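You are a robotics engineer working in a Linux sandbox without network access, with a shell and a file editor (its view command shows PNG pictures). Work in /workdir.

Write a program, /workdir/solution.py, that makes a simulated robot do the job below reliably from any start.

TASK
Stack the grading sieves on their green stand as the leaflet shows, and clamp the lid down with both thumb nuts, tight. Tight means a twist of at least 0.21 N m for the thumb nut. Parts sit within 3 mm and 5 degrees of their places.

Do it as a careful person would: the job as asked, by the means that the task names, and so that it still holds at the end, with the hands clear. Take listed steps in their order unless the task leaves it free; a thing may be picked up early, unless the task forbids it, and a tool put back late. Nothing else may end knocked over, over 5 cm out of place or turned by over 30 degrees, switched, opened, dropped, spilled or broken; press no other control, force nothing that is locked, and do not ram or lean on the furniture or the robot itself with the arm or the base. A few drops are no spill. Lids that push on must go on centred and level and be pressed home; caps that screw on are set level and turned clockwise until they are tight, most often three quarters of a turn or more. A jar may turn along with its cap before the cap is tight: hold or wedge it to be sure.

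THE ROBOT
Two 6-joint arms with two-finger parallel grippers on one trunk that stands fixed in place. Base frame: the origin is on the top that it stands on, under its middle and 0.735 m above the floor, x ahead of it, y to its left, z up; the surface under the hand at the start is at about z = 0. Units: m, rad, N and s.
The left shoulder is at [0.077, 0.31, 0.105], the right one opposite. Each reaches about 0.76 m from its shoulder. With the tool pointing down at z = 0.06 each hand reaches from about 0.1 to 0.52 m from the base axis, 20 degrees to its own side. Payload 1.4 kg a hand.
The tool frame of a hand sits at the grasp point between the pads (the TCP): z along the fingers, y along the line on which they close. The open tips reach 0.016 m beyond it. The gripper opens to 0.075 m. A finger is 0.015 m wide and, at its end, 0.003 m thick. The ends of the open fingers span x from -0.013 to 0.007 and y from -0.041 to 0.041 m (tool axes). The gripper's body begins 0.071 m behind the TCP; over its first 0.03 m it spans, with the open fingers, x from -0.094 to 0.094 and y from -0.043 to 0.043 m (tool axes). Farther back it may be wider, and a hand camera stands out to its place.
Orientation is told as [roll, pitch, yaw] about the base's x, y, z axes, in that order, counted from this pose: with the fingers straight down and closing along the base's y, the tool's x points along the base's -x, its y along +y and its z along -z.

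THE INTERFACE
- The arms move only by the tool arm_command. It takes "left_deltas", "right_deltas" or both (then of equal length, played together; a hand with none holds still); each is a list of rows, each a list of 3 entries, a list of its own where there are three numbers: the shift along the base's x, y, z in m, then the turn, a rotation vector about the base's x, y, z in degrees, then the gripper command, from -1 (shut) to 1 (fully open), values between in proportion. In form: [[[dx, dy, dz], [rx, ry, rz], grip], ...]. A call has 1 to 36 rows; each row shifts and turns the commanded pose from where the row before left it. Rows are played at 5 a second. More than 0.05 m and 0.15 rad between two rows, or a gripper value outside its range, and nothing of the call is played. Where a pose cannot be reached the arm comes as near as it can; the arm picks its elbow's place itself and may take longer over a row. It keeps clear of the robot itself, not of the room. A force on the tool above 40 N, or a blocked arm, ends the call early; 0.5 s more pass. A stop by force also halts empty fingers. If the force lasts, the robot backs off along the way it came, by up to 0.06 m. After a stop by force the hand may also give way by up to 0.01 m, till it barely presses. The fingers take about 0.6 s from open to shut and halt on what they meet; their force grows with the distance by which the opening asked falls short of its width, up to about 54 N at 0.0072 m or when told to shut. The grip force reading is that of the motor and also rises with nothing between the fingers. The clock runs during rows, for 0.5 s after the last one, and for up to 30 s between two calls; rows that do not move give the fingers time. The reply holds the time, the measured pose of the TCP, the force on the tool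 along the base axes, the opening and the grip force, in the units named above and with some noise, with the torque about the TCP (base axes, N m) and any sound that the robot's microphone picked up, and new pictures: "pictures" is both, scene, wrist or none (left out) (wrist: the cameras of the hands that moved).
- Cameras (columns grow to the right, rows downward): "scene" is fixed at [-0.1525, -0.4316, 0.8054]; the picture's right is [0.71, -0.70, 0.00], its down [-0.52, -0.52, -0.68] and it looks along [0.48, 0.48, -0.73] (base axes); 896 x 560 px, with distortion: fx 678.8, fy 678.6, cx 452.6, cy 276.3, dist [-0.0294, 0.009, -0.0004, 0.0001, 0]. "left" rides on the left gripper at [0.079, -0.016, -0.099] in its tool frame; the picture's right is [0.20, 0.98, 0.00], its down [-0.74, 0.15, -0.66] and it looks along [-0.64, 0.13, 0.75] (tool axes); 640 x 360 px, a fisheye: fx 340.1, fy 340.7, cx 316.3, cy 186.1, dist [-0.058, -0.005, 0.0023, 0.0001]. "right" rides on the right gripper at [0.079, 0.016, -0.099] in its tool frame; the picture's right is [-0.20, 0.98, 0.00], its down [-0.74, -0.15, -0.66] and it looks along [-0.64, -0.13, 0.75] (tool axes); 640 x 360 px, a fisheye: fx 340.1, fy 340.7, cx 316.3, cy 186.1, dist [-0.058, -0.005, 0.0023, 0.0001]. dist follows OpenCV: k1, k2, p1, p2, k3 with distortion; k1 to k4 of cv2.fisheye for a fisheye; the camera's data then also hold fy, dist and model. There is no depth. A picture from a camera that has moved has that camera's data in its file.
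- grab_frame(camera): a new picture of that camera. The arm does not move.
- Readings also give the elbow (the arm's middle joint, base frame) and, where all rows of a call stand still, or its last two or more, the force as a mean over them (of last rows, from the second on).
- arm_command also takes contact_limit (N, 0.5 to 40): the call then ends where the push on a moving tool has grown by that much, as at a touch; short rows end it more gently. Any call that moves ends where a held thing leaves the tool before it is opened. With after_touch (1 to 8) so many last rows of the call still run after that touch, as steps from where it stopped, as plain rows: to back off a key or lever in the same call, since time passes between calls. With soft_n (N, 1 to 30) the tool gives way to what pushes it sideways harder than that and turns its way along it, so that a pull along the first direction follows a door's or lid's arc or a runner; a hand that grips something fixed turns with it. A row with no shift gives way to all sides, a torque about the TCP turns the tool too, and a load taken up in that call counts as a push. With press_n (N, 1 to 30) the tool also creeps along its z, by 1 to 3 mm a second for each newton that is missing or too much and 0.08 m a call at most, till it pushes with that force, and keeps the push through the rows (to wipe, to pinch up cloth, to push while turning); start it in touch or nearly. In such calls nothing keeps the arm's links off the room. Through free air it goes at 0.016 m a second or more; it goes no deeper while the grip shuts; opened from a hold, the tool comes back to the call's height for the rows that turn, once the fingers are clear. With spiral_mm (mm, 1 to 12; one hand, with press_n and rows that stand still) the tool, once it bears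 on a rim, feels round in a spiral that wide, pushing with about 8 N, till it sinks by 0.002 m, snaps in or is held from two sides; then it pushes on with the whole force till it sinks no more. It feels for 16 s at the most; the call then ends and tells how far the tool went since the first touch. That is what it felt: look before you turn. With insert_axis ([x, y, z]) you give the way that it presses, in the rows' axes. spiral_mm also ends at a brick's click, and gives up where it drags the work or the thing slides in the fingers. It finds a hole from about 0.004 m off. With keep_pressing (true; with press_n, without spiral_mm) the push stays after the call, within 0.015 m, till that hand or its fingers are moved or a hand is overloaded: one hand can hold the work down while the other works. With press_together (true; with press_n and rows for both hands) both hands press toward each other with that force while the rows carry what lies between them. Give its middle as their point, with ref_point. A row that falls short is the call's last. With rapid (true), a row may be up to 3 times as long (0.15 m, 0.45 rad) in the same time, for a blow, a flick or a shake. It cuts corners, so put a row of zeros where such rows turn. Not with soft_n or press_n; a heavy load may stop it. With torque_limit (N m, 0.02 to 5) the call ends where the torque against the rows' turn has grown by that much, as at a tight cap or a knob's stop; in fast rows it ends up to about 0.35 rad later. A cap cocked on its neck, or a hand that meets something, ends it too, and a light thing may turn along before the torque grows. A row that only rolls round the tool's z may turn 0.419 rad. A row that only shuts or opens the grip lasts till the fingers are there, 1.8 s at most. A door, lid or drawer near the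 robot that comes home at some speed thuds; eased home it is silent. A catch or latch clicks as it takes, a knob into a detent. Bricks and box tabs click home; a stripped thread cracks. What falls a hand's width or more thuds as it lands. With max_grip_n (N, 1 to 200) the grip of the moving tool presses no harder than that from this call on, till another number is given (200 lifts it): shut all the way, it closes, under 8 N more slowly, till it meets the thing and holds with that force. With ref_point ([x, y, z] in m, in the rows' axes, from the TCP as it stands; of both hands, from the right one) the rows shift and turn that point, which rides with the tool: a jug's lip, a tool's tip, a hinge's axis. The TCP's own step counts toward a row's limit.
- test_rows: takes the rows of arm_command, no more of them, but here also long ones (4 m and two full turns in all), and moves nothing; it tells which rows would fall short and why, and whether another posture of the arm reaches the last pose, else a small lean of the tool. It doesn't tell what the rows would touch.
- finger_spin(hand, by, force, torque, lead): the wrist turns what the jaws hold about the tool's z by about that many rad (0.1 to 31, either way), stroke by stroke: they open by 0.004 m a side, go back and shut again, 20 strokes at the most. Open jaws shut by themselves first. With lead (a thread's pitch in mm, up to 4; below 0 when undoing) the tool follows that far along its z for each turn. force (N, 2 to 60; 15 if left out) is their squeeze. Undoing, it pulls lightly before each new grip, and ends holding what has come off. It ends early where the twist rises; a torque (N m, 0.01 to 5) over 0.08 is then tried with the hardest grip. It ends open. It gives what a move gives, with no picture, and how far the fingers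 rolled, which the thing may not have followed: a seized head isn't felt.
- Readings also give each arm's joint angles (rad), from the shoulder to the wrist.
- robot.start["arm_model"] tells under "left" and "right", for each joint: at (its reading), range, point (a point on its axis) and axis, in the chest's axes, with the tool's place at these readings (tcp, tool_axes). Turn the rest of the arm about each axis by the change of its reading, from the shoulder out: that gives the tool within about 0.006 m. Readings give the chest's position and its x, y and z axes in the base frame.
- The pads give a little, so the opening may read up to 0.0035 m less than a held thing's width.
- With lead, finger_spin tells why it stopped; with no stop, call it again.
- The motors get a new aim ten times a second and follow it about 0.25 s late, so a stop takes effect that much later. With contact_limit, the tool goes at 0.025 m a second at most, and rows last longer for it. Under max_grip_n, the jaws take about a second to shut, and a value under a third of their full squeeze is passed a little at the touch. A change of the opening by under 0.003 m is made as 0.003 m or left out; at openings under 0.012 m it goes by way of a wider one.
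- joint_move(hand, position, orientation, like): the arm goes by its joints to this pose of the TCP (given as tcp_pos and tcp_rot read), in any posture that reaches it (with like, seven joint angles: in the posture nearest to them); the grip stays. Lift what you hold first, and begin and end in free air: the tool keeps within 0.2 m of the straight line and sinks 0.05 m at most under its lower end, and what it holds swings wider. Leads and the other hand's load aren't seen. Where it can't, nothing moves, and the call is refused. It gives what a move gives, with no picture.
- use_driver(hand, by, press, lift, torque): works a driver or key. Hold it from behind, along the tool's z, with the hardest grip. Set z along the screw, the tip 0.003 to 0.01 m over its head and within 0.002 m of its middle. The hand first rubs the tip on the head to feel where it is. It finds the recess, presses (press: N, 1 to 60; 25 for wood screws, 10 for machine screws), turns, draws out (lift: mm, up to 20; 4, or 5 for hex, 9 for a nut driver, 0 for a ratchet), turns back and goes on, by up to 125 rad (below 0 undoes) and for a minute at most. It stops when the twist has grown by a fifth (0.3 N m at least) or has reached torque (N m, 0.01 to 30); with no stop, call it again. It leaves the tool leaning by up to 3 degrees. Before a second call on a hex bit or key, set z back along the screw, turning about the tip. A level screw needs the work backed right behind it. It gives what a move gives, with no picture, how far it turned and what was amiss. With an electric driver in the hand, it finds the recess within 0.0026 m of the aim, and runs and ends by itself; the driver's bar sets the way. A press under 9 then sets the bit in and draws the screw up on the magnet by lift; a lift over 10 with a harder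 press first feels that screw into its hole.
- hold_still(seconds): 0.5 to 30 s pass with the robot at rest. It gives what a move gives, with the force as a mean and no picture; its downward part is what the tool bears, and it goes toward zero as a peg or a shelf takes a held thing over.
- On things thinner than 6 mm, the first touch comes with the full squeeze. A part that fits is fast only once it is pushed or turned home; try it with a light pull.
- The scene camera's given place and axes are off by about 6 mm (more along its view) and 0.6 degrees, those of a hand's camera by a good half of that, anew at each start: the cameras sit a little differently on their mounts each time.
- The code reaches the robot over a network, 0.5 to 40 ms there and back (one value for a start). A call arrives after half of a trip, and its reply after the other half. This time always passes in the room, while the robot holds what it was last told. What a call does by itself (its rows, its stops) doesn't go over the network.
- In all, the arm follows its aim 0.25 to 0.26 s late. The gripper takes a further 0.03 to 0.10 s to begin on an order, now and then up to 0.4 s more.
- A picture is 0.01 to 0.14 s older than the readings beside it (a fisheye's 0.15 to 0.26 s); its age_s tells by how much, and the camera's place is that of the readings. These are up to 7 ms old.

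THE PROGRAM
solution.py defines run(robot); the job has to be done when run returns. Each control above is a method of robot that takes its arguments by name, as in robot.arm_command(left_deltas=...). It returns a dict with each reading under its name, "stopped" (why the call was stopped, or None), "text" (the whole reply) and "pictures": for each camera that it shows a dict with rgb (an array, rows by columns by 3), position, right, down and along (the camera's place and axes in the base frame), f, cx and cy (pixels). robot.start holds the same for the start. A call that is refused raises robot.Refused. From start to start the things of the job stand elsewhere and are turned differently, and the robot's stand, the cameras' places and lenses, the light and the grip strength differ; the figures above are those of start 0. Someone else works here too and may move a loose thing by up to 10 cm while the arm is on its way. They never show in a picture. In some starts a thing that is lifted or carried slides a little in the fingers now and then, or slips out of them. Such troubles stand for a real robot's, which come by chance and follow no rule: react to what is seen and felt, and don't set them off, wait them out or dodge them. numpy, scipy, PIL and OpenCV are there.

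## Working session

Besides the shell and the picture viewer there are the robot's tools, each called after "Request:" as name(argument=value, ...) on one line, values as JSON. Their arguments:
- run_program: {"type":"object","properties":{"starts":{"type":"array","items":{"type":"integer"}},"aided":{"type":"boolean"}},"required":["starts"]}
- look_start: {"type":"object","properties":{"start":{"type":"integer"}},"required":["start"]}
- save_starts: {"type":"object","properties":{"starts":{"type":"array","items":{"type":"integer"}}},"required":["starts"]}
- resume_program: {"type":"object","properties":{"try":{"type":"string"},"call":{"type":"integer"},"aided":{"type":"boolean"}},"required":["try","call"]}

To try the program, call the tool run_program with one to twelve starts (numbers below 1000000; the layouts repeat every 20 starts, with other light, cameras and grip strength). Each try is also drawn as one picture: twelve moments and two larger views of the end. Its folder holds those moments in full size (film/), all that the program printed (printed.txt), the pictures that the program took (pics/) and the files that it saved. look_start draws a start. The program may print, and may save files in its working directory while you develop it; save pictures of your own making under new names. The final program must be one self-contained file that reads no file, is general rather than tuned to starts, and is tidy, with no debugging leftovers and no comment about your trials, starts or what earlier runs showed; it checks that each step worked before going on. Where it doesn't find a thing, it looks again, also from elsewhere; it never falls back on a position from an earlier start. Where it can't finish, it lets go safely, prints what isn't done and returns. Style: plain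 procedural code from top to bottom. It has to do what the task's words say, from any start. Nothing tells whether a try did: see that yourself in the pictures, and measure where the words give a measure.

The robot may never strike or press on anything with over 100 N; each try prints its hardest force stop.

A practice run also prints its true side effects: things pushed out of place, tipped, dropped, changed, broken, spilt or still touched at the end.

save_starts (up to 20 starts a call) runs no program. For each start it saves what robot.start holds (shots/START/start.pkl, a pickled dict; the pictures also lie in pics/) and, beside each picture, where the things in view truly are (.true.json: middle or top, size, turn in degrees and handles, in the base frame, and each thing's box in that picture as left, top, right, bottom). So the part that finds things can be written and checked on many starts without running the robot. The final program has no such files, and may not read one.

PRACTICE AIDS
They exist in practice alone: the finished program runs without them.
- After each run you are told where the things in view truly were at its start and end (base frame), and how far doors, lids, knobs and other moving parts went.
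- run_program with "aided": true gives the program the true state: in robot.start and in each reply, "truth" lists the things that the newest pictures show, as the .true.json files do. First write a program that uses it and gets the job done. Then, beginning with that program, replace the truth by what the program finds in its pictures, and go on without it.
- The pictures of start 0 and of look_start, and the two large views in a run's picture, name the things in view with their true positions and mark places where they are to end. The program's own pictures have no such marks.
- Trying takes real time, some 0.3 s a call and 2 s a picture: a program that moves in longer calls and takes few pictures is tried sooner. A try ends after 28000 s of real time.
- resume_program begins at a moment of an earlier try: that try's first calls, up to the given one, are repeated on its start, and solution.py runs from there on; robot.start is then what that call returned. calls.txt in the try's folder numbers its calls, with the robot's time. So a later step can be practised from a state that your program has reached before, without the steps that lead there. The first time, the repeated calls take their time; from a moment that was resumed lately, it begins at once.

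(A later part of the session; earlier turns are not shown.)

```bash
cd /workdir/dev && wc -l p*.py && cat p6_task.py
```

```text
   227 p1_head.py
   389 p2_old.py
   437 p2_vision.py
   272 p3_motion.py
   236 p4_survey.py
    80 p5_old.py
   169 p5_plan.py
   473 p6_task.py
  2283 total


# ---------------------------------------------------------------- looking for things

def other_hand(hand):
    return "right" if hand == "left" else "left"


def scene_picture():
    return call("grab_frame", camera="scene")["pictures"]["scene"]


def look_at(point, distance):
    """Brings a wrist camera to a view of the point. Returns the hand and the view, or None if there is no such view."""
    plan = plan_view(point, distance)
    if plan["rating"] < 0:
        return None
    park(other_hand(plan["hand"]))
    travel(plan["hand"], plan["pose"], 0.075)
    return {**look(plan["hand"]), "hand": plan["hand"]}


def learn_the_place(start):
    """Finds the stand, the leaflet and what else the first picture shows, and parks the arms."""
    for hand in SIDE:
        state["mount"][hand] = find_mount(hand, camera(start["pictures"][hand]))[0]
        rise(hand)
    picture = start["pictures"]["scene"]
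    for swing in (0.0, 0.6, -0.6, None):
        if find_fixture(camera(picture)):
            break
        if swing is None:
            raise Mishap("the stand is not to be seen")
        for hand in SIDE:
            play(hand, joint_path(hand, [joints_for(hand, state["aim"][hand]), parking_joints(hand) + [swing * SIDE[hand], 0, 0, 0, 0, 0]]))
        picture = scene_picture()
    find_leaflet(scene_view(picture))
    survey(scene_view(picture))


def find(name):
    """Looks for a thing, from one place after another, until its pose is known."""
    if name in world["things"]:
        return
    survey(scene_view(scene_picture()))
    board = world["board"]
    hint = state["hints"].get(name, board[0])
    points = [board[0] + board[1] @ [x, y, 0] for x, y in product((-0.08, 0.13), (-0.4, -0.2, 0.0, 0.2, 0.4))]
    points += [board[0] + board[1] @ [x, y, 0] for x, y in ((0, -0.6), (0, 0.55), (-0.2, -0.1), (0.3, 0.35), (0.3, -0.45))]
    likely = [hint] if name in state["hints"] else [board[0] + board[1] @ [-0.02, y, 0] for y in (-0.29, 0.29)]
    for point in likely + sorted(points, key=lambda p: np.linalg.norm(p - hint)):
        if name in world["things"]:
            return
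        view = look_at(at_height(point, 0.02), 0.3)
        if view:
            survey(view)
    if name not in world["things"]:
        state["trust"] = dict.fromkeys(state["trust"], 0)
        for nut in set(NUTS) - set(world["rods"].values()):
            world["things"].pop(nut, None)
        raise Mishap(f"the {name} is nowhere to be seen")


def forget(name, where):
    state["hints"][name] = at_height(where, 0)
    world["things"].pop(name, None)


def locate(hand, name, shift):
    """Takes a new look at a lying thing that is about that far from where it was believed to be."""
    old = world["things"][name]
    level = old[0][2] < 0.012 and tilt_of(old[1]) < 5 and abs(box_gap(old[0][None], world["board"], BOARD_HALF, 1)[0]) > 0.02
    height, tilt = (0.0007, 0.02) if level else (0.003, 0.1)
    view = look(hand, {name: [shift, shift, height, tilt, tilt, 12 * shift * (name == "lid")]})
    pose = view["poses"][name]
    mistaken = name in ORDER and band_name(view, pose) not in (name, None)
    if name in NUTS and shift > 0.004:
        mistaken = fit_nut(view, name, middle_of(pose))[2][1][:, 2] @ pose[1][:, 2] < 0.9
    if mistaken or not view["located"] or agreement(view, [name])[1] < 0.6:
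        forget(name, old[0])
        survey(view)
        raise Mishap(f"the {name} is not where it was")
    world["things"][name] = pose
    return pose


def study_nut(name):
    """Finds out from close by how a nut lies."""
    middle = middle_of(world["things"][name])
    view = look_at(middle, 0.19)
    if view:
        forget(name, middle)
        find_nuts(view)
        if name not in world["things"] or np.linalg.norm(middle_of(world["things"][name]) - middle) > 0.05:
            raise Mishap(f"the {name} is not where it was")


# ---------------------------------------------------------------- taking, carrying and placing

def gripping(hand, name):
    return WIDTH[name][0] <= opening(hand) <= WIDTH[name][1]


def held_pose(hand):
    return compose(true_pose(hand), state["held"][hand][1])


def check_hold(hand):
    """Makes sure that the hand still holds its load, and sees how that sits in the fingers."""
    name = state["held"][hand][0]
    for shift, turn in ((0.002, 0.04), (0.007, 0.2)) if gripping(hand, name) else ():
        view = look(hand, {name: [shift] * 3 + [turn, turn, turn * (name == "lid")]})
        if agreement(view, [name])[1] > 0.6:
            state["held"][hand] = name, compose(invert(view["tool"]), view["poses"][name])
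            return
    raise Mishap(f"the {name} has slipped")


def pick(name, plan):
    hand, grip = plan["hand"], plan["grip"]
    park(other_hand(hand))
    travel(hand, shifted(compose(world["things"][name], grip), UP * 0.06), OPEN[name])
    above = shifted(compose(locate(hand, name, 0.006), grip), UP * 0.025)
    slide(hand, above)
    settle(hand, above, 0.0015)
    tool = compose(locate(hand, name, 0.002), grip)
    slide(hand, tool, 0.008)
    if settle(hand, tool) > 0.003:
        forget(name, tool[0])
        raise Mishap(f"the hand met something on its way to the {name}")
    play(hand, [0])
    if not gripping(hand, name):
        forget(name, tool[0])
        raise Mishap(f"the fingers missed the {name}")
    state["held"][hand] = name, compose(invert(true_pose(hand)), world["things"].pop(name))
    slide(hand, shifted(tool, UP * 0.06))
    check_hold(hand)


def tool_for(hand, target, axes, height=0.0):
    """The tool's pose, with about these axes, that holds the load so high above the target."""
    name, held = state["held"][hand]
    R = turn_onto(axes @ held[1][:, 2], target[1][:, 2]) @ axes
    if name == "lid":
        R = rz(np.radians((yaw_of(target[1]) - yaw_of(R @ held[1]) + 90) % 180 - 90)) @ R
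    return target[0] + UP * height - R @ held[0], R


def steer(hand, target, axes, drop, gain):
    """Lowers the aim by that much and corrects the load's place over the target. Returns its height and its miss."""
    p, R = state["aim"][hand]
    miss = at_height(target[0] - held_pose(hand)[0], 0)
    turn = difference(tool_for(hand, target, axes), true_pose(hand))[3:]
    play(hand, [(p + gain * miss - UP * drop, rot(0.5 * gain * turn) @ R)], rest=1)
    offset = held_pose(hand)[0] - target[0]
    return offset[2], np.hypot(offset[0], offset[1])


def sag_of(hand):
    """How far the hand hangs below its aim."""
    return state["aim"][hand][0][2] - read_pose(hand)[0][2]


def lower(hand, target, axes, entry):
    """Lowers the load until it presses on something; it is free till `entry` above the target. Returns the free sag."""
    height, miss = held_pose(hand)[0][2] - target[0][2], 1
    for _ in range(12):
        if height < entry + 0.003 and miss < 0.0005:
            break
        height, miss = steer(hand, target, axes, np.clip(height - entry - 0.0018, 0, 0.003), 0.7)
    sag = sag_of(hand)
    for _ in range(int(height / 0.003) + 6):
        steer(hand, target, axes, 0.003, 0.3)
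        if sag - sag_of(hand) > 0.0055:
            break
    return sag


def seated(name, pose, target):
    miss = pose[0] - target[0]
    highest = 0.0022 if name in NUTS else 0.0055 - RIM_RADIUS * np.radians(tilt_of(pose[1]))
    return np.hypot(miss[0], miss[1]) < 0.0035 and -0.005 < miss[2] < highest and tilt_of(pose[1]) < 4


def insert(hand, target, axes, entry):
    """Lowers the load into its place, whose rim is `entry` higher. Returns the free sag.

    The camera tells distances less well than directions. Where the load stays on the rim, the height that it seems
    to have shows how far that estimate is off, and the next try is shifted accordingly.
    """
    name, offsets, slants = state["held"][hand][0], list(product(np.arange(-3, 4) * 0.0011, (0, 0.0011, -0.0011))), []
    for _ in range(9):
        expected = np.clip(np.median(slants), -0.0025, 0.0025) if slants else 0
        offsets.sort(key=lambda offset: np.hypot(offset[0] - expected, 1.6 * offset[1]))
        slide(hand, tool_for(hand, target, axes, entry + 0.012), 0.008)
        settle(hand, tool_for(hand, target, axes, entry + 0.012), 0.0015, 2)
        check_hold(hand)
        sight = target[0] + entry * UP - compose(tool_for(hand, target, axes, entry), state["mount"][hand])[0]
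        ahead = unit(at_height(sight, 0))
        note("offset", np.round(np.array(offsets[0]) * 1e3, 1), round(expected * 1e3, 1))
        sag = lower(hand, shifted(target, np.array([ahead, np.cross(UP, ahead)]).T @ offsets.pop(0)), axes, entry)
        check_hold(hand)
        if seated(name, held_pose(hand), target):
            return sag
        slants.append((held_pose(hand)[0][2] - target[0][2] - entry) * (sight @ ahead) / sight[2])
    raise Mishap(f"the {name} does not go into its place")


def let_go(hand, gap, sag):
    """Takes the push off and opens the fingers."""
    name, pose = state["held"][hand][0], held_pose(hand)
    play(hand, [shifted(state["aim"][hand], UP * (sag - sag_of(hand))), None, gap])
    state["held"][hand], world["things"][name] = None, pose


def withdraw(hand, height=0.04):
    """Lifts the hand out of where it is, if the arm can."""
    goal = shifted(true_pose(hand), UP * height)
    if goal[0][2] < 0.3 and arm_room(hand, as_read(hand, goal)) > -0.1:
        slide(hand, goal)


def put_down(hand, pose=None):
    """Lays the load on a free spot of the board."""
    name, held = state["held"][hand]
    pose = pose or plan_put_down(hand, name, invert(held), free_spots(name)[:20]).get("pose")
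    if not pose:
        raise Mishap(f"there is no room to put the {name} down")
    axes = pose[1] @ held[1].T
    travel(hand, tool_for(hand, pose, axes, 0.06))
    check_hold(hand)
    slide(hand, tool_for(hand, pose, axes, 0.015))
    let_go(hand, OPEN[name], lower(hand, pose, axes, 0.003))
    withdraw(hand, 0.06)


def fetch(name):
    """Takes a thing with a grip in which it can be brought to its place. Returns the plan."""
    for _ in range(5):
        find(name)
        if name in NUTS:
            study_nut(name)
        plan = plan_for(name, world["things"][name])
        note("plan", name, plan)
        if plan["rating"] > FEASIBLE:
            pick(name, plan)
            return plan
        plan = plan_relay(name, world["things"][name])
        note("relay", name, plan)
        if plan["rating"] < 0:
            forget(name, world["things"][name][0])
            break
        pick(name, plan)
        put_down(plan["hand"], plan["pose"])
    raise Mishap(f"no hand can take the {name} as it lies")


def stack(name):
    """Sets a round part or the lid on the stack."""
    plan, seat = fetch(name), next_seat()
    hand, axes = plan["hand"], plan["axes"]
    way = way_in(tool_for(hand, seat, axes))
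    travel(hand, way[3 if name == "lid" else 4])
    check_hold(hand)
    slide(hand, tool_for(hand, seat, axes, 0.034))
    check_hold(hand)
    entry = ROD_TOP - BAR_LOW - seat[0][2] if name == "lid" else SIEVE_HEIGHT - SIEVE_PITCH
    let_go(hand, 0.045 if name == "lid" else 0.02, insert(hand, seat, axes, entry))
    withdraw(hand, 0.035)
    pose = locate(hand, name, 0.002)
    if not seated(name, pose, seat):
        raise Mishap(f"the {name} sits askew")
    world["things"][name] = at_height(pose[0], seat[0][2]), turn_onto(pose[1][:, 2], UP) @ pose[1]
    world["stack"].append(name)


# ---------------------------------------------------------------- the nuts

def start_nut(name):
    """Sets a nut on a free rod and gives it its first turn."""
    plan = fetch(name)
    hand, axes, k = plan["hand"], plan["axes"], plan["rod"]
    target = on_rod(k, THREAD_START)
    travel(hand, tool_for(hand, target, axes, 0.03))
    check_hold(hand)
    sag = insert(hand, target, axes, ROD_TOP - THREAD_START)
    lead = difference(state["aim"][hand], as_read(hand, tool_for(hand, target, axes)))[2]
    turns = np.radians(np.linspace(0, plan["last"] - yaw_of(-axes), 14)[1:])
    play(hand, [shifted(as_read(hand, tool_for(hand, target, rz(turn) @ axes)), UP * lead) for turn in turns])
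    let_go(hand, OPEN[name], sag)
    world["things"][name] = target
    nut_height(hand, name)
    world["rods"][k] = name


def nut_height(hand, name):
    """Looks how far down its rod a nut is."""
    old = world["things"][name]
    view = look(hand, {name: [0.001, 0.001, 0.002, 0, 0, 0]})
    pose = view["poses"][name]
    if agreement(view, [name])[1] < 0.55 or np.linalg.norm((pose[0] - old[0])[:2]) > 0.003 or pose[0][2] > THREAD_START + 0.002:
        forget(name, old[0])
        world["rods"] = {k: other for k, other in world["rods"].items() if other != name}
        raise Mishap(f"the {name} is not on its rod")
    world["things"][name] = at_height(old[0], pose[0][2]), old[1]
    return pose[0][2]


def round_nut(name, yaw):
    return compose(world["things"][name], grip_on(name, yaw, NUT_LEAN))


def swing(work, a, b, press=0.0):
    """Rows that turn the tool about a nut's axis from one yaw to another."""
    yaws = a + (b - a) * eased(int(abs(a - b) / 16) + 1)
    return [shifted(as_read(work["hand"], round_nut(work["nut"], yaw)), work["lead"] - UP * press) for yaw in yaws]


def twist(hand):
    return state["reading"][hand + "_wrist_torque"][2]


def reach_nut(k):
    """Brings the open fingers round the nut on rod k, ready for a stroke.

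    Returns what the strokes need: hand, nut, first and last yaw, the aim's lead, and the twist read in an empty stroke.
    """
    name = world["rods"][k]
    ranges = {hand: stroke_range(hand, k) for hand in SIDE}
    hand = max(SIDE, key=lambda hand: ranges[hand][0] - ranges[hand][1] + 30 * (hand == "left"))
    first, last, entry = ranges[hand]
    if first - last < 25:
        raise Mishap(f"no hand can turn the {name}")
    work = {"lead": np.zeros(3), **state["sweeps"].get((hand, k), {}), "hand": hand, "nut": name, "first": first, "last": last}
    park(other_hand(hand))
    if np.linalg.norm(true_pose(hand)[0] - round_nut(name, entry)[0]) > 0.02:
        travel(hand, shifted(round_nut(name, entry), UP * 0.033), OPEN[name])
        nut_height(hand, name)
        slide(hand, shifted(round_nut(name, entry), UP * 0.004), 0.008)
    play(hand, [OPEN[name]] + swing(work, yaw_of(-true_pose(hand)[1]), first, -0.004), rapid=True)
    if "idle" not in work:
        yaws, leads, twists = np.linspace(first, last, 4), [], []
        for before, yaw in zip(np.r_[first, yaws], yaws):
            play(hand, swing(work, before, yaw, -0.003), rest=3, rapid=True)
            twists.append(twist(hand))
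            leads.append(state["aim"][hand][0] - read_pose(hand)[0])
            nut_height(hand, name)
        state["sweeps"][hand, k] = {"lead": UP * np.mean(leads, 0), "idle": np.mean(twists[1:])}
        work.update(state["sweeps"][hand, k])
        note("sweep", np.round(np.array(leads) * 1e3, 1).tolist(), twists)
        play(hand, swing(work, last, first), rest=1, rapid=True)
    return work


def run_down(k, room):
    """Spins the nut on rod k down, with a light grip, until it is only that far above the lid's bar."""
    goal, height, stalls = world["things"]["lid"][0][2] + BAR_TOP + room, world["things"][world["rods"][k]][0][2], 0
    if height < goal + 0.0006:
        return
    work = reach_nut(k)
    hand, name, first, last = work["hand"], work["nut"], work["first"], work["last"]
    per_stroke = PITCH * (first - last) / 360
    while height > goal + per_stroke:
        strokes = min(int((height - goal) / per_stroke), 4)
        for _ in range(strokes):
            forth = swing(work, first, last, 0.006 * (height > THREAD_START - 0.001))
            play(hand, [2 * NUT_RADIUS - 0.003] + forth + [None, OPEN[name] - 0.004] + swing(work, last, first), rapid=True)
        before, height = height, nut_height(hand, name)
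        note("run", name, strokes, round(height * 1e3, 2), "lag", np.round((true_pose(hand)[0] - round_nut(name, first)[0]) * 1e3, 1))
        if height > before - 0.3 * strokes * per_stroke:
            stalls += 1
            if height < goal + 0.0015:
                break
            if stalls > 2:
                raise Mishap(f"the {name} does not run down")


def tighten(k):
    """Turns the nut on rod k until it takes the full twist. Returns the degrees that the hand turned for that."""
    work = reach_nut(k)
    hand, name, first, last = work["hand"], work["nut"], work["first"], work["last"]
    turned = 0
    for _ in range(12):
        play(hand, swing(work, first, first) + [None, 0])
        yaw, twists = first, [0, 0]
        while yaw > last + 4 and sorted(twists)[-2] < TWIST:
            step = min(5 if max(twists[-2:]) > 0.2 else 12, yaw - last)
            play(hand, swing(work, yaw, yaw - step), rest=3)
            yaw -= step
            twists.append(twist(hand) - work["idle"])
        note("tighten", name, np.round(twists, 2), opening(hand))
        turned += first - yaw
        play(hand, [OPEN[name]])
        if sorted(twists)[-2] >= TWIST:
            withdraw(hand, 0.03)
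            return turned
        play(hand, swing(work, yaw, first), rapid=True)
    raise Mishap(f"the {name} does not get tight")


def clamp():
    """Puts both nuts on, runs them down and tightens them in turn; one nut that bore alone would tip the lid."""
    for name, room in zip(NUTS + NUTS[:1], (0.002, 0.0005, 0.0002)):
        if name not in world["rods"].values():
            start_nut(name)
        run_down(next(k for k, other in world["rods"].items() if other == name), room)
    turned = []
    for k in list(world["rods"]) * 4:
        turned.append(tighten(k))
        if len(turned) > 2 and turned[-1] <= 40:
            return
    raise Mishap("the nuts do not stay tight")


# ---------------------------------------------------------------- the job

def recover():
    """Frees the hands after a mishap."""
    for hand in SIDE:
        if state["held"][hand] and not gripping(hand, state["held"][hand][0]):
            forget(state["held"][hand][0], held_pose(hand)[0])
            state["held"][hand] = None
        if not state["held"][hand] and opening(hand) < 0.04:
            play(hand, [opening(hand) + 0.018])
        if clearance(hand, [true_pose(hand)], opening(hand), state["held"][hand])[0] < 0.012:
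            withdraw(hand)
        if state["held"][hand]:
            put_down(hand)


def keep_trying(step, *arguments):
    state["mishaps"] = 0
    while True:
        try:
            if state["mishaps"]:
                recover()
            return step(*arguments)
        except Mishap as mishap:
            state["mishaps"] += 1
            if state["mishaps"] > 8:
                raise
            print(f"Trying again: {mishap}.")


def give_up(mishap):
    """Lays down what the hands hold, takes them away, and tells what is left to do."""
    for step, *arguments in [(recover,)] + [(park, hand) for hand in SIDE]:
        try:
            step(*arguments)
        except Mishap as further:
            print(f"Could not clear the hands: {further}.")
    left = [f"stack the {name}" for name in ORDER + ("lid",) if name not in world["stack"]]
    print(f"Stopped because {mishap}. Not done: {', '.join(left + ['clamp the lid with both nuts'])}.")


def run(robot):
    begin(robot)
    try:
        learn_the_place(robot.start)
    except Mishap as mishap:
        print(f"Nothing is done because {mishap}.")
        return
    try:
        for name in ORDER + ("lid",):
            keep_trying(find, name)
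        for name in ORDER + ("lid",):
            keep_trying(stack, name)
        keep_trying(clamp)
        for hand in SIDE:
            keep_trying(park, hand)
        print("The grader is stacked and both nuts are tight.")
    except Mishap as mishap:
        give_up(mishap)
```

```bash
cd /workdir/dev && cat p1_head.py && cat b.sh mk.sh dbg.py
```

```text
"""Stacks the herb grader (pan, fine, medium, coarse sieve, lid) and clamps it with both thumb nuts.

The motors' readings are some degrees and millimetres off the hands' true poses. Every wrist picture is therefore
fitted with a model of the work place, and what that reveals is used to correct the next moves.
Units are m, rad, N and s unless a name or text says degrees. A pose is a pair (position, rotation matrix).
"""
from itertools import groupby, product

import cv2
import numpy as np
from scipy.linalg import block_diag
from scipy.ndimage import gaussian_filter1d, maximum_filter, maximum_filter1d
from scipy.spatial.transform import Rotation

UP = np.array([0.0, 0.0, 1.0])
DOWN_POSE = np.diag([-1.0, 1.0, -1.0])
SIDE = {"left": 1.0, "right": -1.0}
Q_LOW = np.array([-2.58, -1.536, 0.45, -1.536, -1.536, -2.059])
Q_HIGH = np.array([2.58, 2.059, 3.054, 1.536, 1.536, 2.059])

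# Sizes of the parts; heights are above the table.
BOARD_HALF, BOARD_TOP, STAND_AHEAD = (0.15, 0.3995), 0.009, 0.04
PLATE_HALF, PLATE_LOW, PLATE_TOP, PLATE_ROUND = (0.0612, 0.0888), 0.012, 0.0262, 0.002
SEAT_INNER, SEAT_OUTER, SEAT_FLOOR, SEAT_TOP = 0.0474, 0.0539, 0.027, 0.033
ROD_OFFSET, ROD_RADIUS, THREAD_RADIUS, ROD_TOP = 0.0701, 0.0038, 0.0038, 0.1935
RIM_RADIUS, WALL_RADIUS, MOUTH_RADIUS, SIEVE_HEIGHT, SIEVE_PITCH = 0.0504, 0.049, 0.0471, 0.042, 0.034
SHOULDER, BAND_LOW, BAND_HIGH, BEAD_LOW, BEAD = 0.0077, 0.014, 0.0365, 0.0408, 0.0018
LID_DISC, BAR_LOW, BAR_TOP, KNOB_TOP, KNOB_ROUND = 0.0106, 0.0107, 0.0167, 0.0404, 0.002
DISC_RADIUS, BAR_HALF, HOLE_RADIUS, KNOB_RADIUS = 0.0503, (0.0828, 0.0106), 0.0049, 0.0127
NUT_RADIUS, NUT_HEIGHT, HUB_RADIUS, HUB_HEIGHT, BORE_RADIUS = 0.0144, 0.0177, 0.0081, 0.0067, 0.0039
LEAFLET_HALF, LEAFLET_TOP, LEAFLET_LEAN = 0.21, 0.265, 0.095
ORDER = ("pan", "fine", "medium", "coarse")
ROUND_PARTS = ORDER + ("round part",)
NUTS = ("first nut", "second nut")
TWIST = 0.34  # N m, beyond the joints' friction
THREAD_START, PITCH, NUT_MIDDLE = 0.187, 0.00125, (HUB_HEIGHT + NUT_HEIGHT) / 2

state = {}
world = {}
chance = np.random.default_rng(0)


class Mishap(Exception):
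    """Something that went wrong in a step."""


# ---------------------------------------------------------------- geometry and the arm

def unit(v):
    return v / (np.linalg.norm(v, axis=-1, keepdims=True) + 1e-12)


def rot(v):
    return cv2.Rodrigues(np.asarray(v, float).reshape(3, 1))[0]


def rotvec(R):
    return Rotation.from_matrix(R).as_rotvec()


def rx(a):
    c, s = np.cos(a), np.sin(a)
    return np.array([[1, 0, 0], [0, c, -s], [0, s, c]])


def ry(a):
    c, s = np.cos(a), np.sin(a)
    return np.array([[c, 0, s], [0, 1, 0], [-s, 0, c]])


def rz(a):
    c, s = np.cos(a), np.sin(a)
    return np.array([[c, -s, 0], [s, c, 0], [0, 0, 1]])


def at_height(p, z):
    return np.array([p[0], p[1], z])


def compose(a, b):
    return a[0] + a[1] @ b[0], a[1] @ b[1]


def invert(a):
    return -a[1].T @ a[0], a[1].T


def shifted(pose, v):
    return pose[0] + v, pose[1]


def nudged(pose, x):
    """The pose shifted by x[:3] and turned about its own origin by x[3:6]."""
    return pose[0] + x[:3], rot(x[3:6]) @ pose[1]


def difference(a, b):
    """The nudge that takes pose b to pose a."""
    return np.r_[a[0] - b[0], rotvec(a[1] @ b[1].T)]


def tilt_of(R):
    """Degrees between a part's axis and the vertical."""
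    return np.degrees(np.arccos(np.clip(R[2, 2], -1, 1)))


def yaw_of(R):
    return np.degrees(np.arctan2(R[1, 0], R[0, 0]))


def turn_onto(a, b):
    """The shortest rotation from one direction to another."""
    return rot(unit(np.cross(a, b)) * np.arccos(np.clip(a @ b, -1, 1)))


def tool_rot(yaw, lean=0.0, roll=0.0):
    """Tool axes for degrees of yaw, of lean about the closing line (fingertips ahead) and of roll to the side."""
    return rz(np.radians(yaw)) @ ry(-np.radians(lean)) @ rx(np.radians(roll)) @ DOWN_POSE


def arm_foot(hand):
    return np.array([0.06, 0.3 * SIDE[hand], 0.0])


def bearing(hand, p):
    """Degrees at which the point lies as seen from the arm's foot."""
    d = p[:2] - arm_foot(hand)[:2]
    return np.degrees(np.arctan2(d[1], d[0]))


def arm_chain(hand, q):
    """A point on each joint's axis, the axes, and the tool's pose."""
    R = rz(q[0])
    across = R[:, 1]
    shoulder = arm_foot(hand) + R @ [0.02, 0, 0.105]
    R = R @ ry(q[1])
    elbow = shoulder + R @ [0, 0, 0.264]
    R = R @ ry(q[2] - np.pi / 2)
    bend = elbow + R @ [0.245, 0, 0.06]
    R = R @ ry(q[3] - np.pi / 2)
    wrist = bend + R @ [0, 0, -0.074]
    R2 = R @ rx(q[4]) @ rz(q[5])
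    points = np.array([arm_foot(hand), shoulder, elbow, bend, wrist, wrist])
    axes = np.array([UP, across, across, across, R[:, 0], R2[:, 2]])
    return points, axes, (wrist + R2 @ [-0.044, 0, -0.1663], R2 @ DOWN_POSE)


def tool_pose(hand, q):
    return arm_chain(hand, q)[2]


def joints_for(hand, pose):
    """Joint angles for the pose; they may lie outside the joints' ranges."""
    p, R = pose
    wrist = p - R @ [0.044, 0, 0.1663] - arm_foot(hand)
    q0 = np.arctan2(wrist[1], wrist[0])
    M = rz(-q0) @ R @ DOWN_POSE
    pitch = np.arctan2(M[0, 2], M[2, 2])
    r = np.hypot(wrist[0], wrist[1]) + 0.074 * np.sin(pitch) - 0.02
    h = wrist[2] + 0.074 * np.cos(pitch) - 0.105
    upper, fore = 0.264, np.hypot(0.245, 0.06)
    c = (r * r + h * h - upper ** 2 - fore ** 2) / (2 * upper * fore)
    bend = np.arccos(np.clip(c, -1, 1))
    q1 = np.arctan2(r, h) - np.arctan2(fore * np.sin(bend), upper + fore * np.cos(bend))
    q2 = bend + np.arctan2(0.06, 0.245) - 2 * max(c - 1, 0)
    return np.array([q0, q1, q2, pitch + np.pi - q1 - q2, -np.arcsin(np.clip(M[1, 2], -1, 1)),
                     np.arctan2(M[1, 0], M[1, 1])])


def read_pose(hand):
    a = state["reading"][hand + "_tcp_rot"]
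    return np.array(state["reading"][hand + "_tcp_pos"], float), rz(a[2]) @ ry(a[1]) @ rx(a[0]) @ DOWN_POSE


def opening(hand):
    return max(state["reading"][hand + "_opening"], 0.0)


# ---------------------------------------------------------------- how far a hand is off its readings

def error_basis(hand, pose):
    """Joint angles, and how errors in the joints, the tool and the base would show at this read pose."""
    q = joints_for(hand, pose)
    points, axes, _ = arm_chain(hand, np.clip(q, Q_LOW, Q_HIGH))
    joints = np.vstack([np.cross(axes, pose[0] - points).T, axes.T])
    tool = np.kron(np.diag([0.004, 0.05]), pose[1])
    base = np.diag([0.008, 0.008, 0.003, 0.008, 0.008, 0.012])
    return q, joints, np.hstack([joints * 0.012, tool, base]), state["looks"]


def error_kernel(a, b):
    dq = a[0] - b[0]
    K = a[2] @ b[2].T + (a[1] * (0.012 ** 2 * np.exp(-0.5 * (dq / 0.7) ** 2))) @ b[1].T
    local = np.exp(-0.5 * (dq @ dq) / 0.4 ** 2) + 0.4 * np.exp(-abs(a[3] - b[3]) / 3.0)
    return K + np.diag([0.0012 ** 2] * 3 + [0.004 ** 2] * 3) * local


def note_error(hand, basis, L, y):
    """Adds what a picture told of the hand's error e, in the form y = L e + noise of size one."""
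    seen = state["errors"][hand] = state["errors"][hand][-23:] + [(basis, L, y)]
    K = np.block([[La @ error_kernel(a, b) @ Lb.T for b, Lb, _ in seen] for a, La, _ in seen])
    inverse = np.linalg.inv(K + np.eye(len(K)))
    state["solved"][hand] = inverse, inverse @ np.concatenate([s[2] for s in seen])
    state["offset"][hand] = compose(invert(true_pose(hand)), read_pose(hand))


def hand_error(hand, pose):
    """Mean and covariance of the nudge from this read pose to the true one (a Gaussian process)."""
    a = error_basis(hand, pose)
    if not state["errors"][hand]:
        return np.zeros(6), error_kernel(a, a)
    inverse, weights = state["solved"][hand]
    k = np.hstack([error_kernel(a, b) @ L.T for b, L, _ in state["errors"][hand]])
    return k @ weights, error_kernel(a, a) - k @ inverse @ k.T


def true_pose(hand):
    pose = read_pose(hand)
    return nudged(pose, hand_error(hand, pose)[0])


def as_read(hand, pose):
    """What the motors read when the tool truly has this pose."""
    guess = pose
    for _ in range(2):
        guess = nudged(pose, -hand_error(hand, guess)[0])
    return guess
#!/bin/bash
cd /workdir/dev; ./mk.sh p1_head.py p2_vision.py p3_motion.py p4_survey.py p5_plan.py p6_task.py dbg.py "$@"
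#!/bin/bash
cd /workdir/dev; cat "$@" > ../solution.py; python3 -m py_compile ../solution.py


import pickle, copy, traceback, time
np.set_printoptions(precision=4, suppress=True, linewidth=200)
LOG = []
_call, _look = call, look
def call(name, **kw):
    r = _call(name, **kw)
    state['ncall'] = state.get('ncall', 0) + (name != 'grab_frame')
    if r.get('truth'): state['truth'] = {**state.get('truth', {}), **{t['name'] + ('' if t['name'] != 'thumb nut' else str(i)): t for i, t in enumerate(r['truth'])}}; state['truth_now'] = r['truth']
    if r.get('pictures'): state['pic'] = r['pictures']
    if r.get('stopped'): print('   STOP', name, r['stopped'])
    for l in r.get('text', '').split('\n'):
        if 'sound' in l or 'hear' in l or 'out of reach' in l: print('   SOUND', state['ncall'], l)
    if 't' in r: state['t'] = r['t']
    state['reply'] = r
    return r
def snapshot():
    return copy.deepcopy(({k: v for k, v in state.items() if k not in ('robot', 'reading', 'pic', 'reply', 'truth', 'truth_now', 'scene')}, {k: v for k, v in state['reading'].items() if k.startswith(('left_', 'right_'))}, world))
def overlay(cam, pose, edges, solids=(), scale=1.5):
    im = cv2.resize(((cam['rgb'][..., ::-1] / 255.) ** .75 * 255).astype(np.uint8), None, fx=scale, fy=scale, interpolation=cv2.INTER_CUBIC)
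    for e in edges.values():
        for u in project(cam, pose, edge_places(pose[0], e)[~hidden(pose[0], edge_places(pose[0], e), solids)]):
            if np.abs(u).max() < 3000: cv2.circle(im, tuple(np.round(((u + .5) * scale - .5) * 16).astype(int)), 10, (0, 255, 0), -1, cv2.LINE_AA, 4)
    return im
def look(hand, free=None, picture=None, **kw):
    picture = picture or still_picture(hand)
    snap = snapshot(); before = true_pose(hand)
    fit = _look(hand, free, picture, **kw)
    n = len(LOG)
    LOG.append(dict(hand=hand, free=free, kw=kw, pic={**picture, 'rgb': None}, snap=snap, truth=state.get('truth_now'), x=fit['x'], poses=fit['poses'], tool=fit['tool'], seen=fit['seen'], ncall=state.get('ncall')))
    d = difference(fit['tool'], before)
    print(f"   look{n} c{state.get('ncall')} {hand[0]} {'ok' if fit['located'] else 'LOST'} d", np.round(d[:3] * 1e3, 1), np.round(np.degrees(d[3:]), 1), 'sd', np.round(np.sqrt(np.diag(fit['cov'])[:3]) * 1e3, 1), ' '.join(f'{k}:{a}/{b:.2f}' for k, (a, b) in fit['seen'].items() if a), *[f"| {k} {np.round(fit['poses'][k][0] * 1e3, 1)} tilt {tilt_of(fit['poses'][k][1]):.1f}" for k in free or {}])
    cv2.imwrite(f'look{n:03d}.jpg', overlay(fit['cam'], *fit['model'](fit['x'])), [1, 80])
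    return fit
def show(hand, tag=''):
    r = state['reading']; p, R = true_pose(hand); d = difference(read_pose(hand), state['aim'][hand])
    print(tag, 'c%s' % state.get('ncall'), 'p', np.round(p * 1e3, 1), 'lag', np.round(d[:3] * 1e3, 1), np.round(np.degrees(d[3:]), 1), 'F', r[hand + '_contact_force'], 'T', r[hand + '_wrist_torque'], 'open', r[hand + '_opening'], r[hand + '_finger_force'])
NAMES = {'catch pan': 'pan', 'fine sieve': 'fine', 'medium sieve': 'medium', 'coarse sieve': 'coarse', 'clamp lid': 'lid'}
def world_from_truth(truth):
    n = 0
    for t in truth:
        c, a = np.array(t['centre']), np.radians(t['yaw'])
        if t['name'] in NAMES: world['things'][NAMES[t['name']]] = (at_height(c, t['foot_top_z'][0]), rz(a))
        elif t['name'] == 'thumb nut': world['things'][f'nut{n}'] = (at_height(c, t['foot_top_z'][0]), np.eye(3)); n += 1
        elif t['name'] == 'sieve leaflet': world['leaflet'] = (at_height(c, 0) - [.0965, 0, 0], rz(a + np.pi / 2))
        else: world['stand' if 'stand' in t['name'] else 'board'] = (at_height(c, 0), rz(a + np.pi / 2))
def tell(*names):
    r = call('grab_frame', camera='scene')
    for t in r.get('truth', []):
        if any(n in t['name'] for n in names): print('   TRUE', t['name'], t['centre'], 'yaw', t['yaw'], 'tilt', t['tilt'], t['foot_top_z'])
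def save():
    pickle.dump(LOG, open('log.pkl', 'wb')); pickle.dump(snapshot(), open('end.pkl', 'wb'))

def resume(robot, path):
    s, r, w = pickle.load(open(path, 'rb'))
    begin(robot); state.update(s); state['reading'].update(r); state['reading'].update({k: v for k, v in robot.start.items() if k.startswith(('left_', 'right_'))}); world.update(w)
def note(*a):
    def f(v):
        if isinstance(v, dict): return '{' + ', '.join(f'{k}: {f(x)}' for k, x in v.items()) + '}'
        if isinstance(v, tuple) and len(v) == 2 and np.shape(v[1]) == (3, 3): return f"{np.round(v[0] * 1e3, 1)}" + f(v[1])
        if np.shape(v) == (3, 3): return f"<yaw {yaw_of(v * np.sign(v[2, 2])):.0f} tilt {tilt_of(v):.0f}>"
        return f'{v:.2f}' if isinstance(v, float) else str(v)
    print('  ', *map(f, a))
#RUNTIME
import builtins
TRACE = open('trace.txt', 'w')
def print(*a, **k):
    builtins.print(*a, file=TRACE, flush=True)
    if a and str(a[0]).startswith(('Trying', 'Stopped', 'Nothing', 'Could', 'The grader', 'Traceback', '!')): builtins.print(f"c{state.get('ncall')}", *a)
def traced(fn, after=False):
    def g(*a, **k):
        if not after: print('>>', fn.__name__, f"c{state.get('ncall')} t{state.get('t')}", *[x for x in a if isinstance(x, (str, int))])
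        r = fn(*a, **k)
        if after: show(a[0], '     ' + fn.__name__)
        return r
    return g
for _n in ('find', 'pick', 'insert', 'put_down', 'stack', 'start_nut', 'run_down', 'tighten', 'recover', 'study_nut', 'look_at'): globals()[_n] = traced(globals()[_n])
for _n in ('lower',): globals()[_n] = traced(globals()[_n], True)
_steer = steer
def steer(*a):
    r = _steer(*a); state.setdefault('steps', []).append('%.1f/%.1f/%.1f' % (r[0] * 1e3, r[1] * 1e3, sag_of(a[0]) * 1e3)); return r
_lower = lower
def lower(*a):
    state['steps'] = []
    r = _lower(*a); print('        h/miss/sag', *state['steps']); return r
_run = run
def run(robot):
    t = time.time()
    try: _run(robot)
    except Exception: print(traceback.format_exc())
    print('! calls', state.get('ncall'), 'looks', len(LOG), 'real %.0f s' % (time.time() - t))
    save()
```

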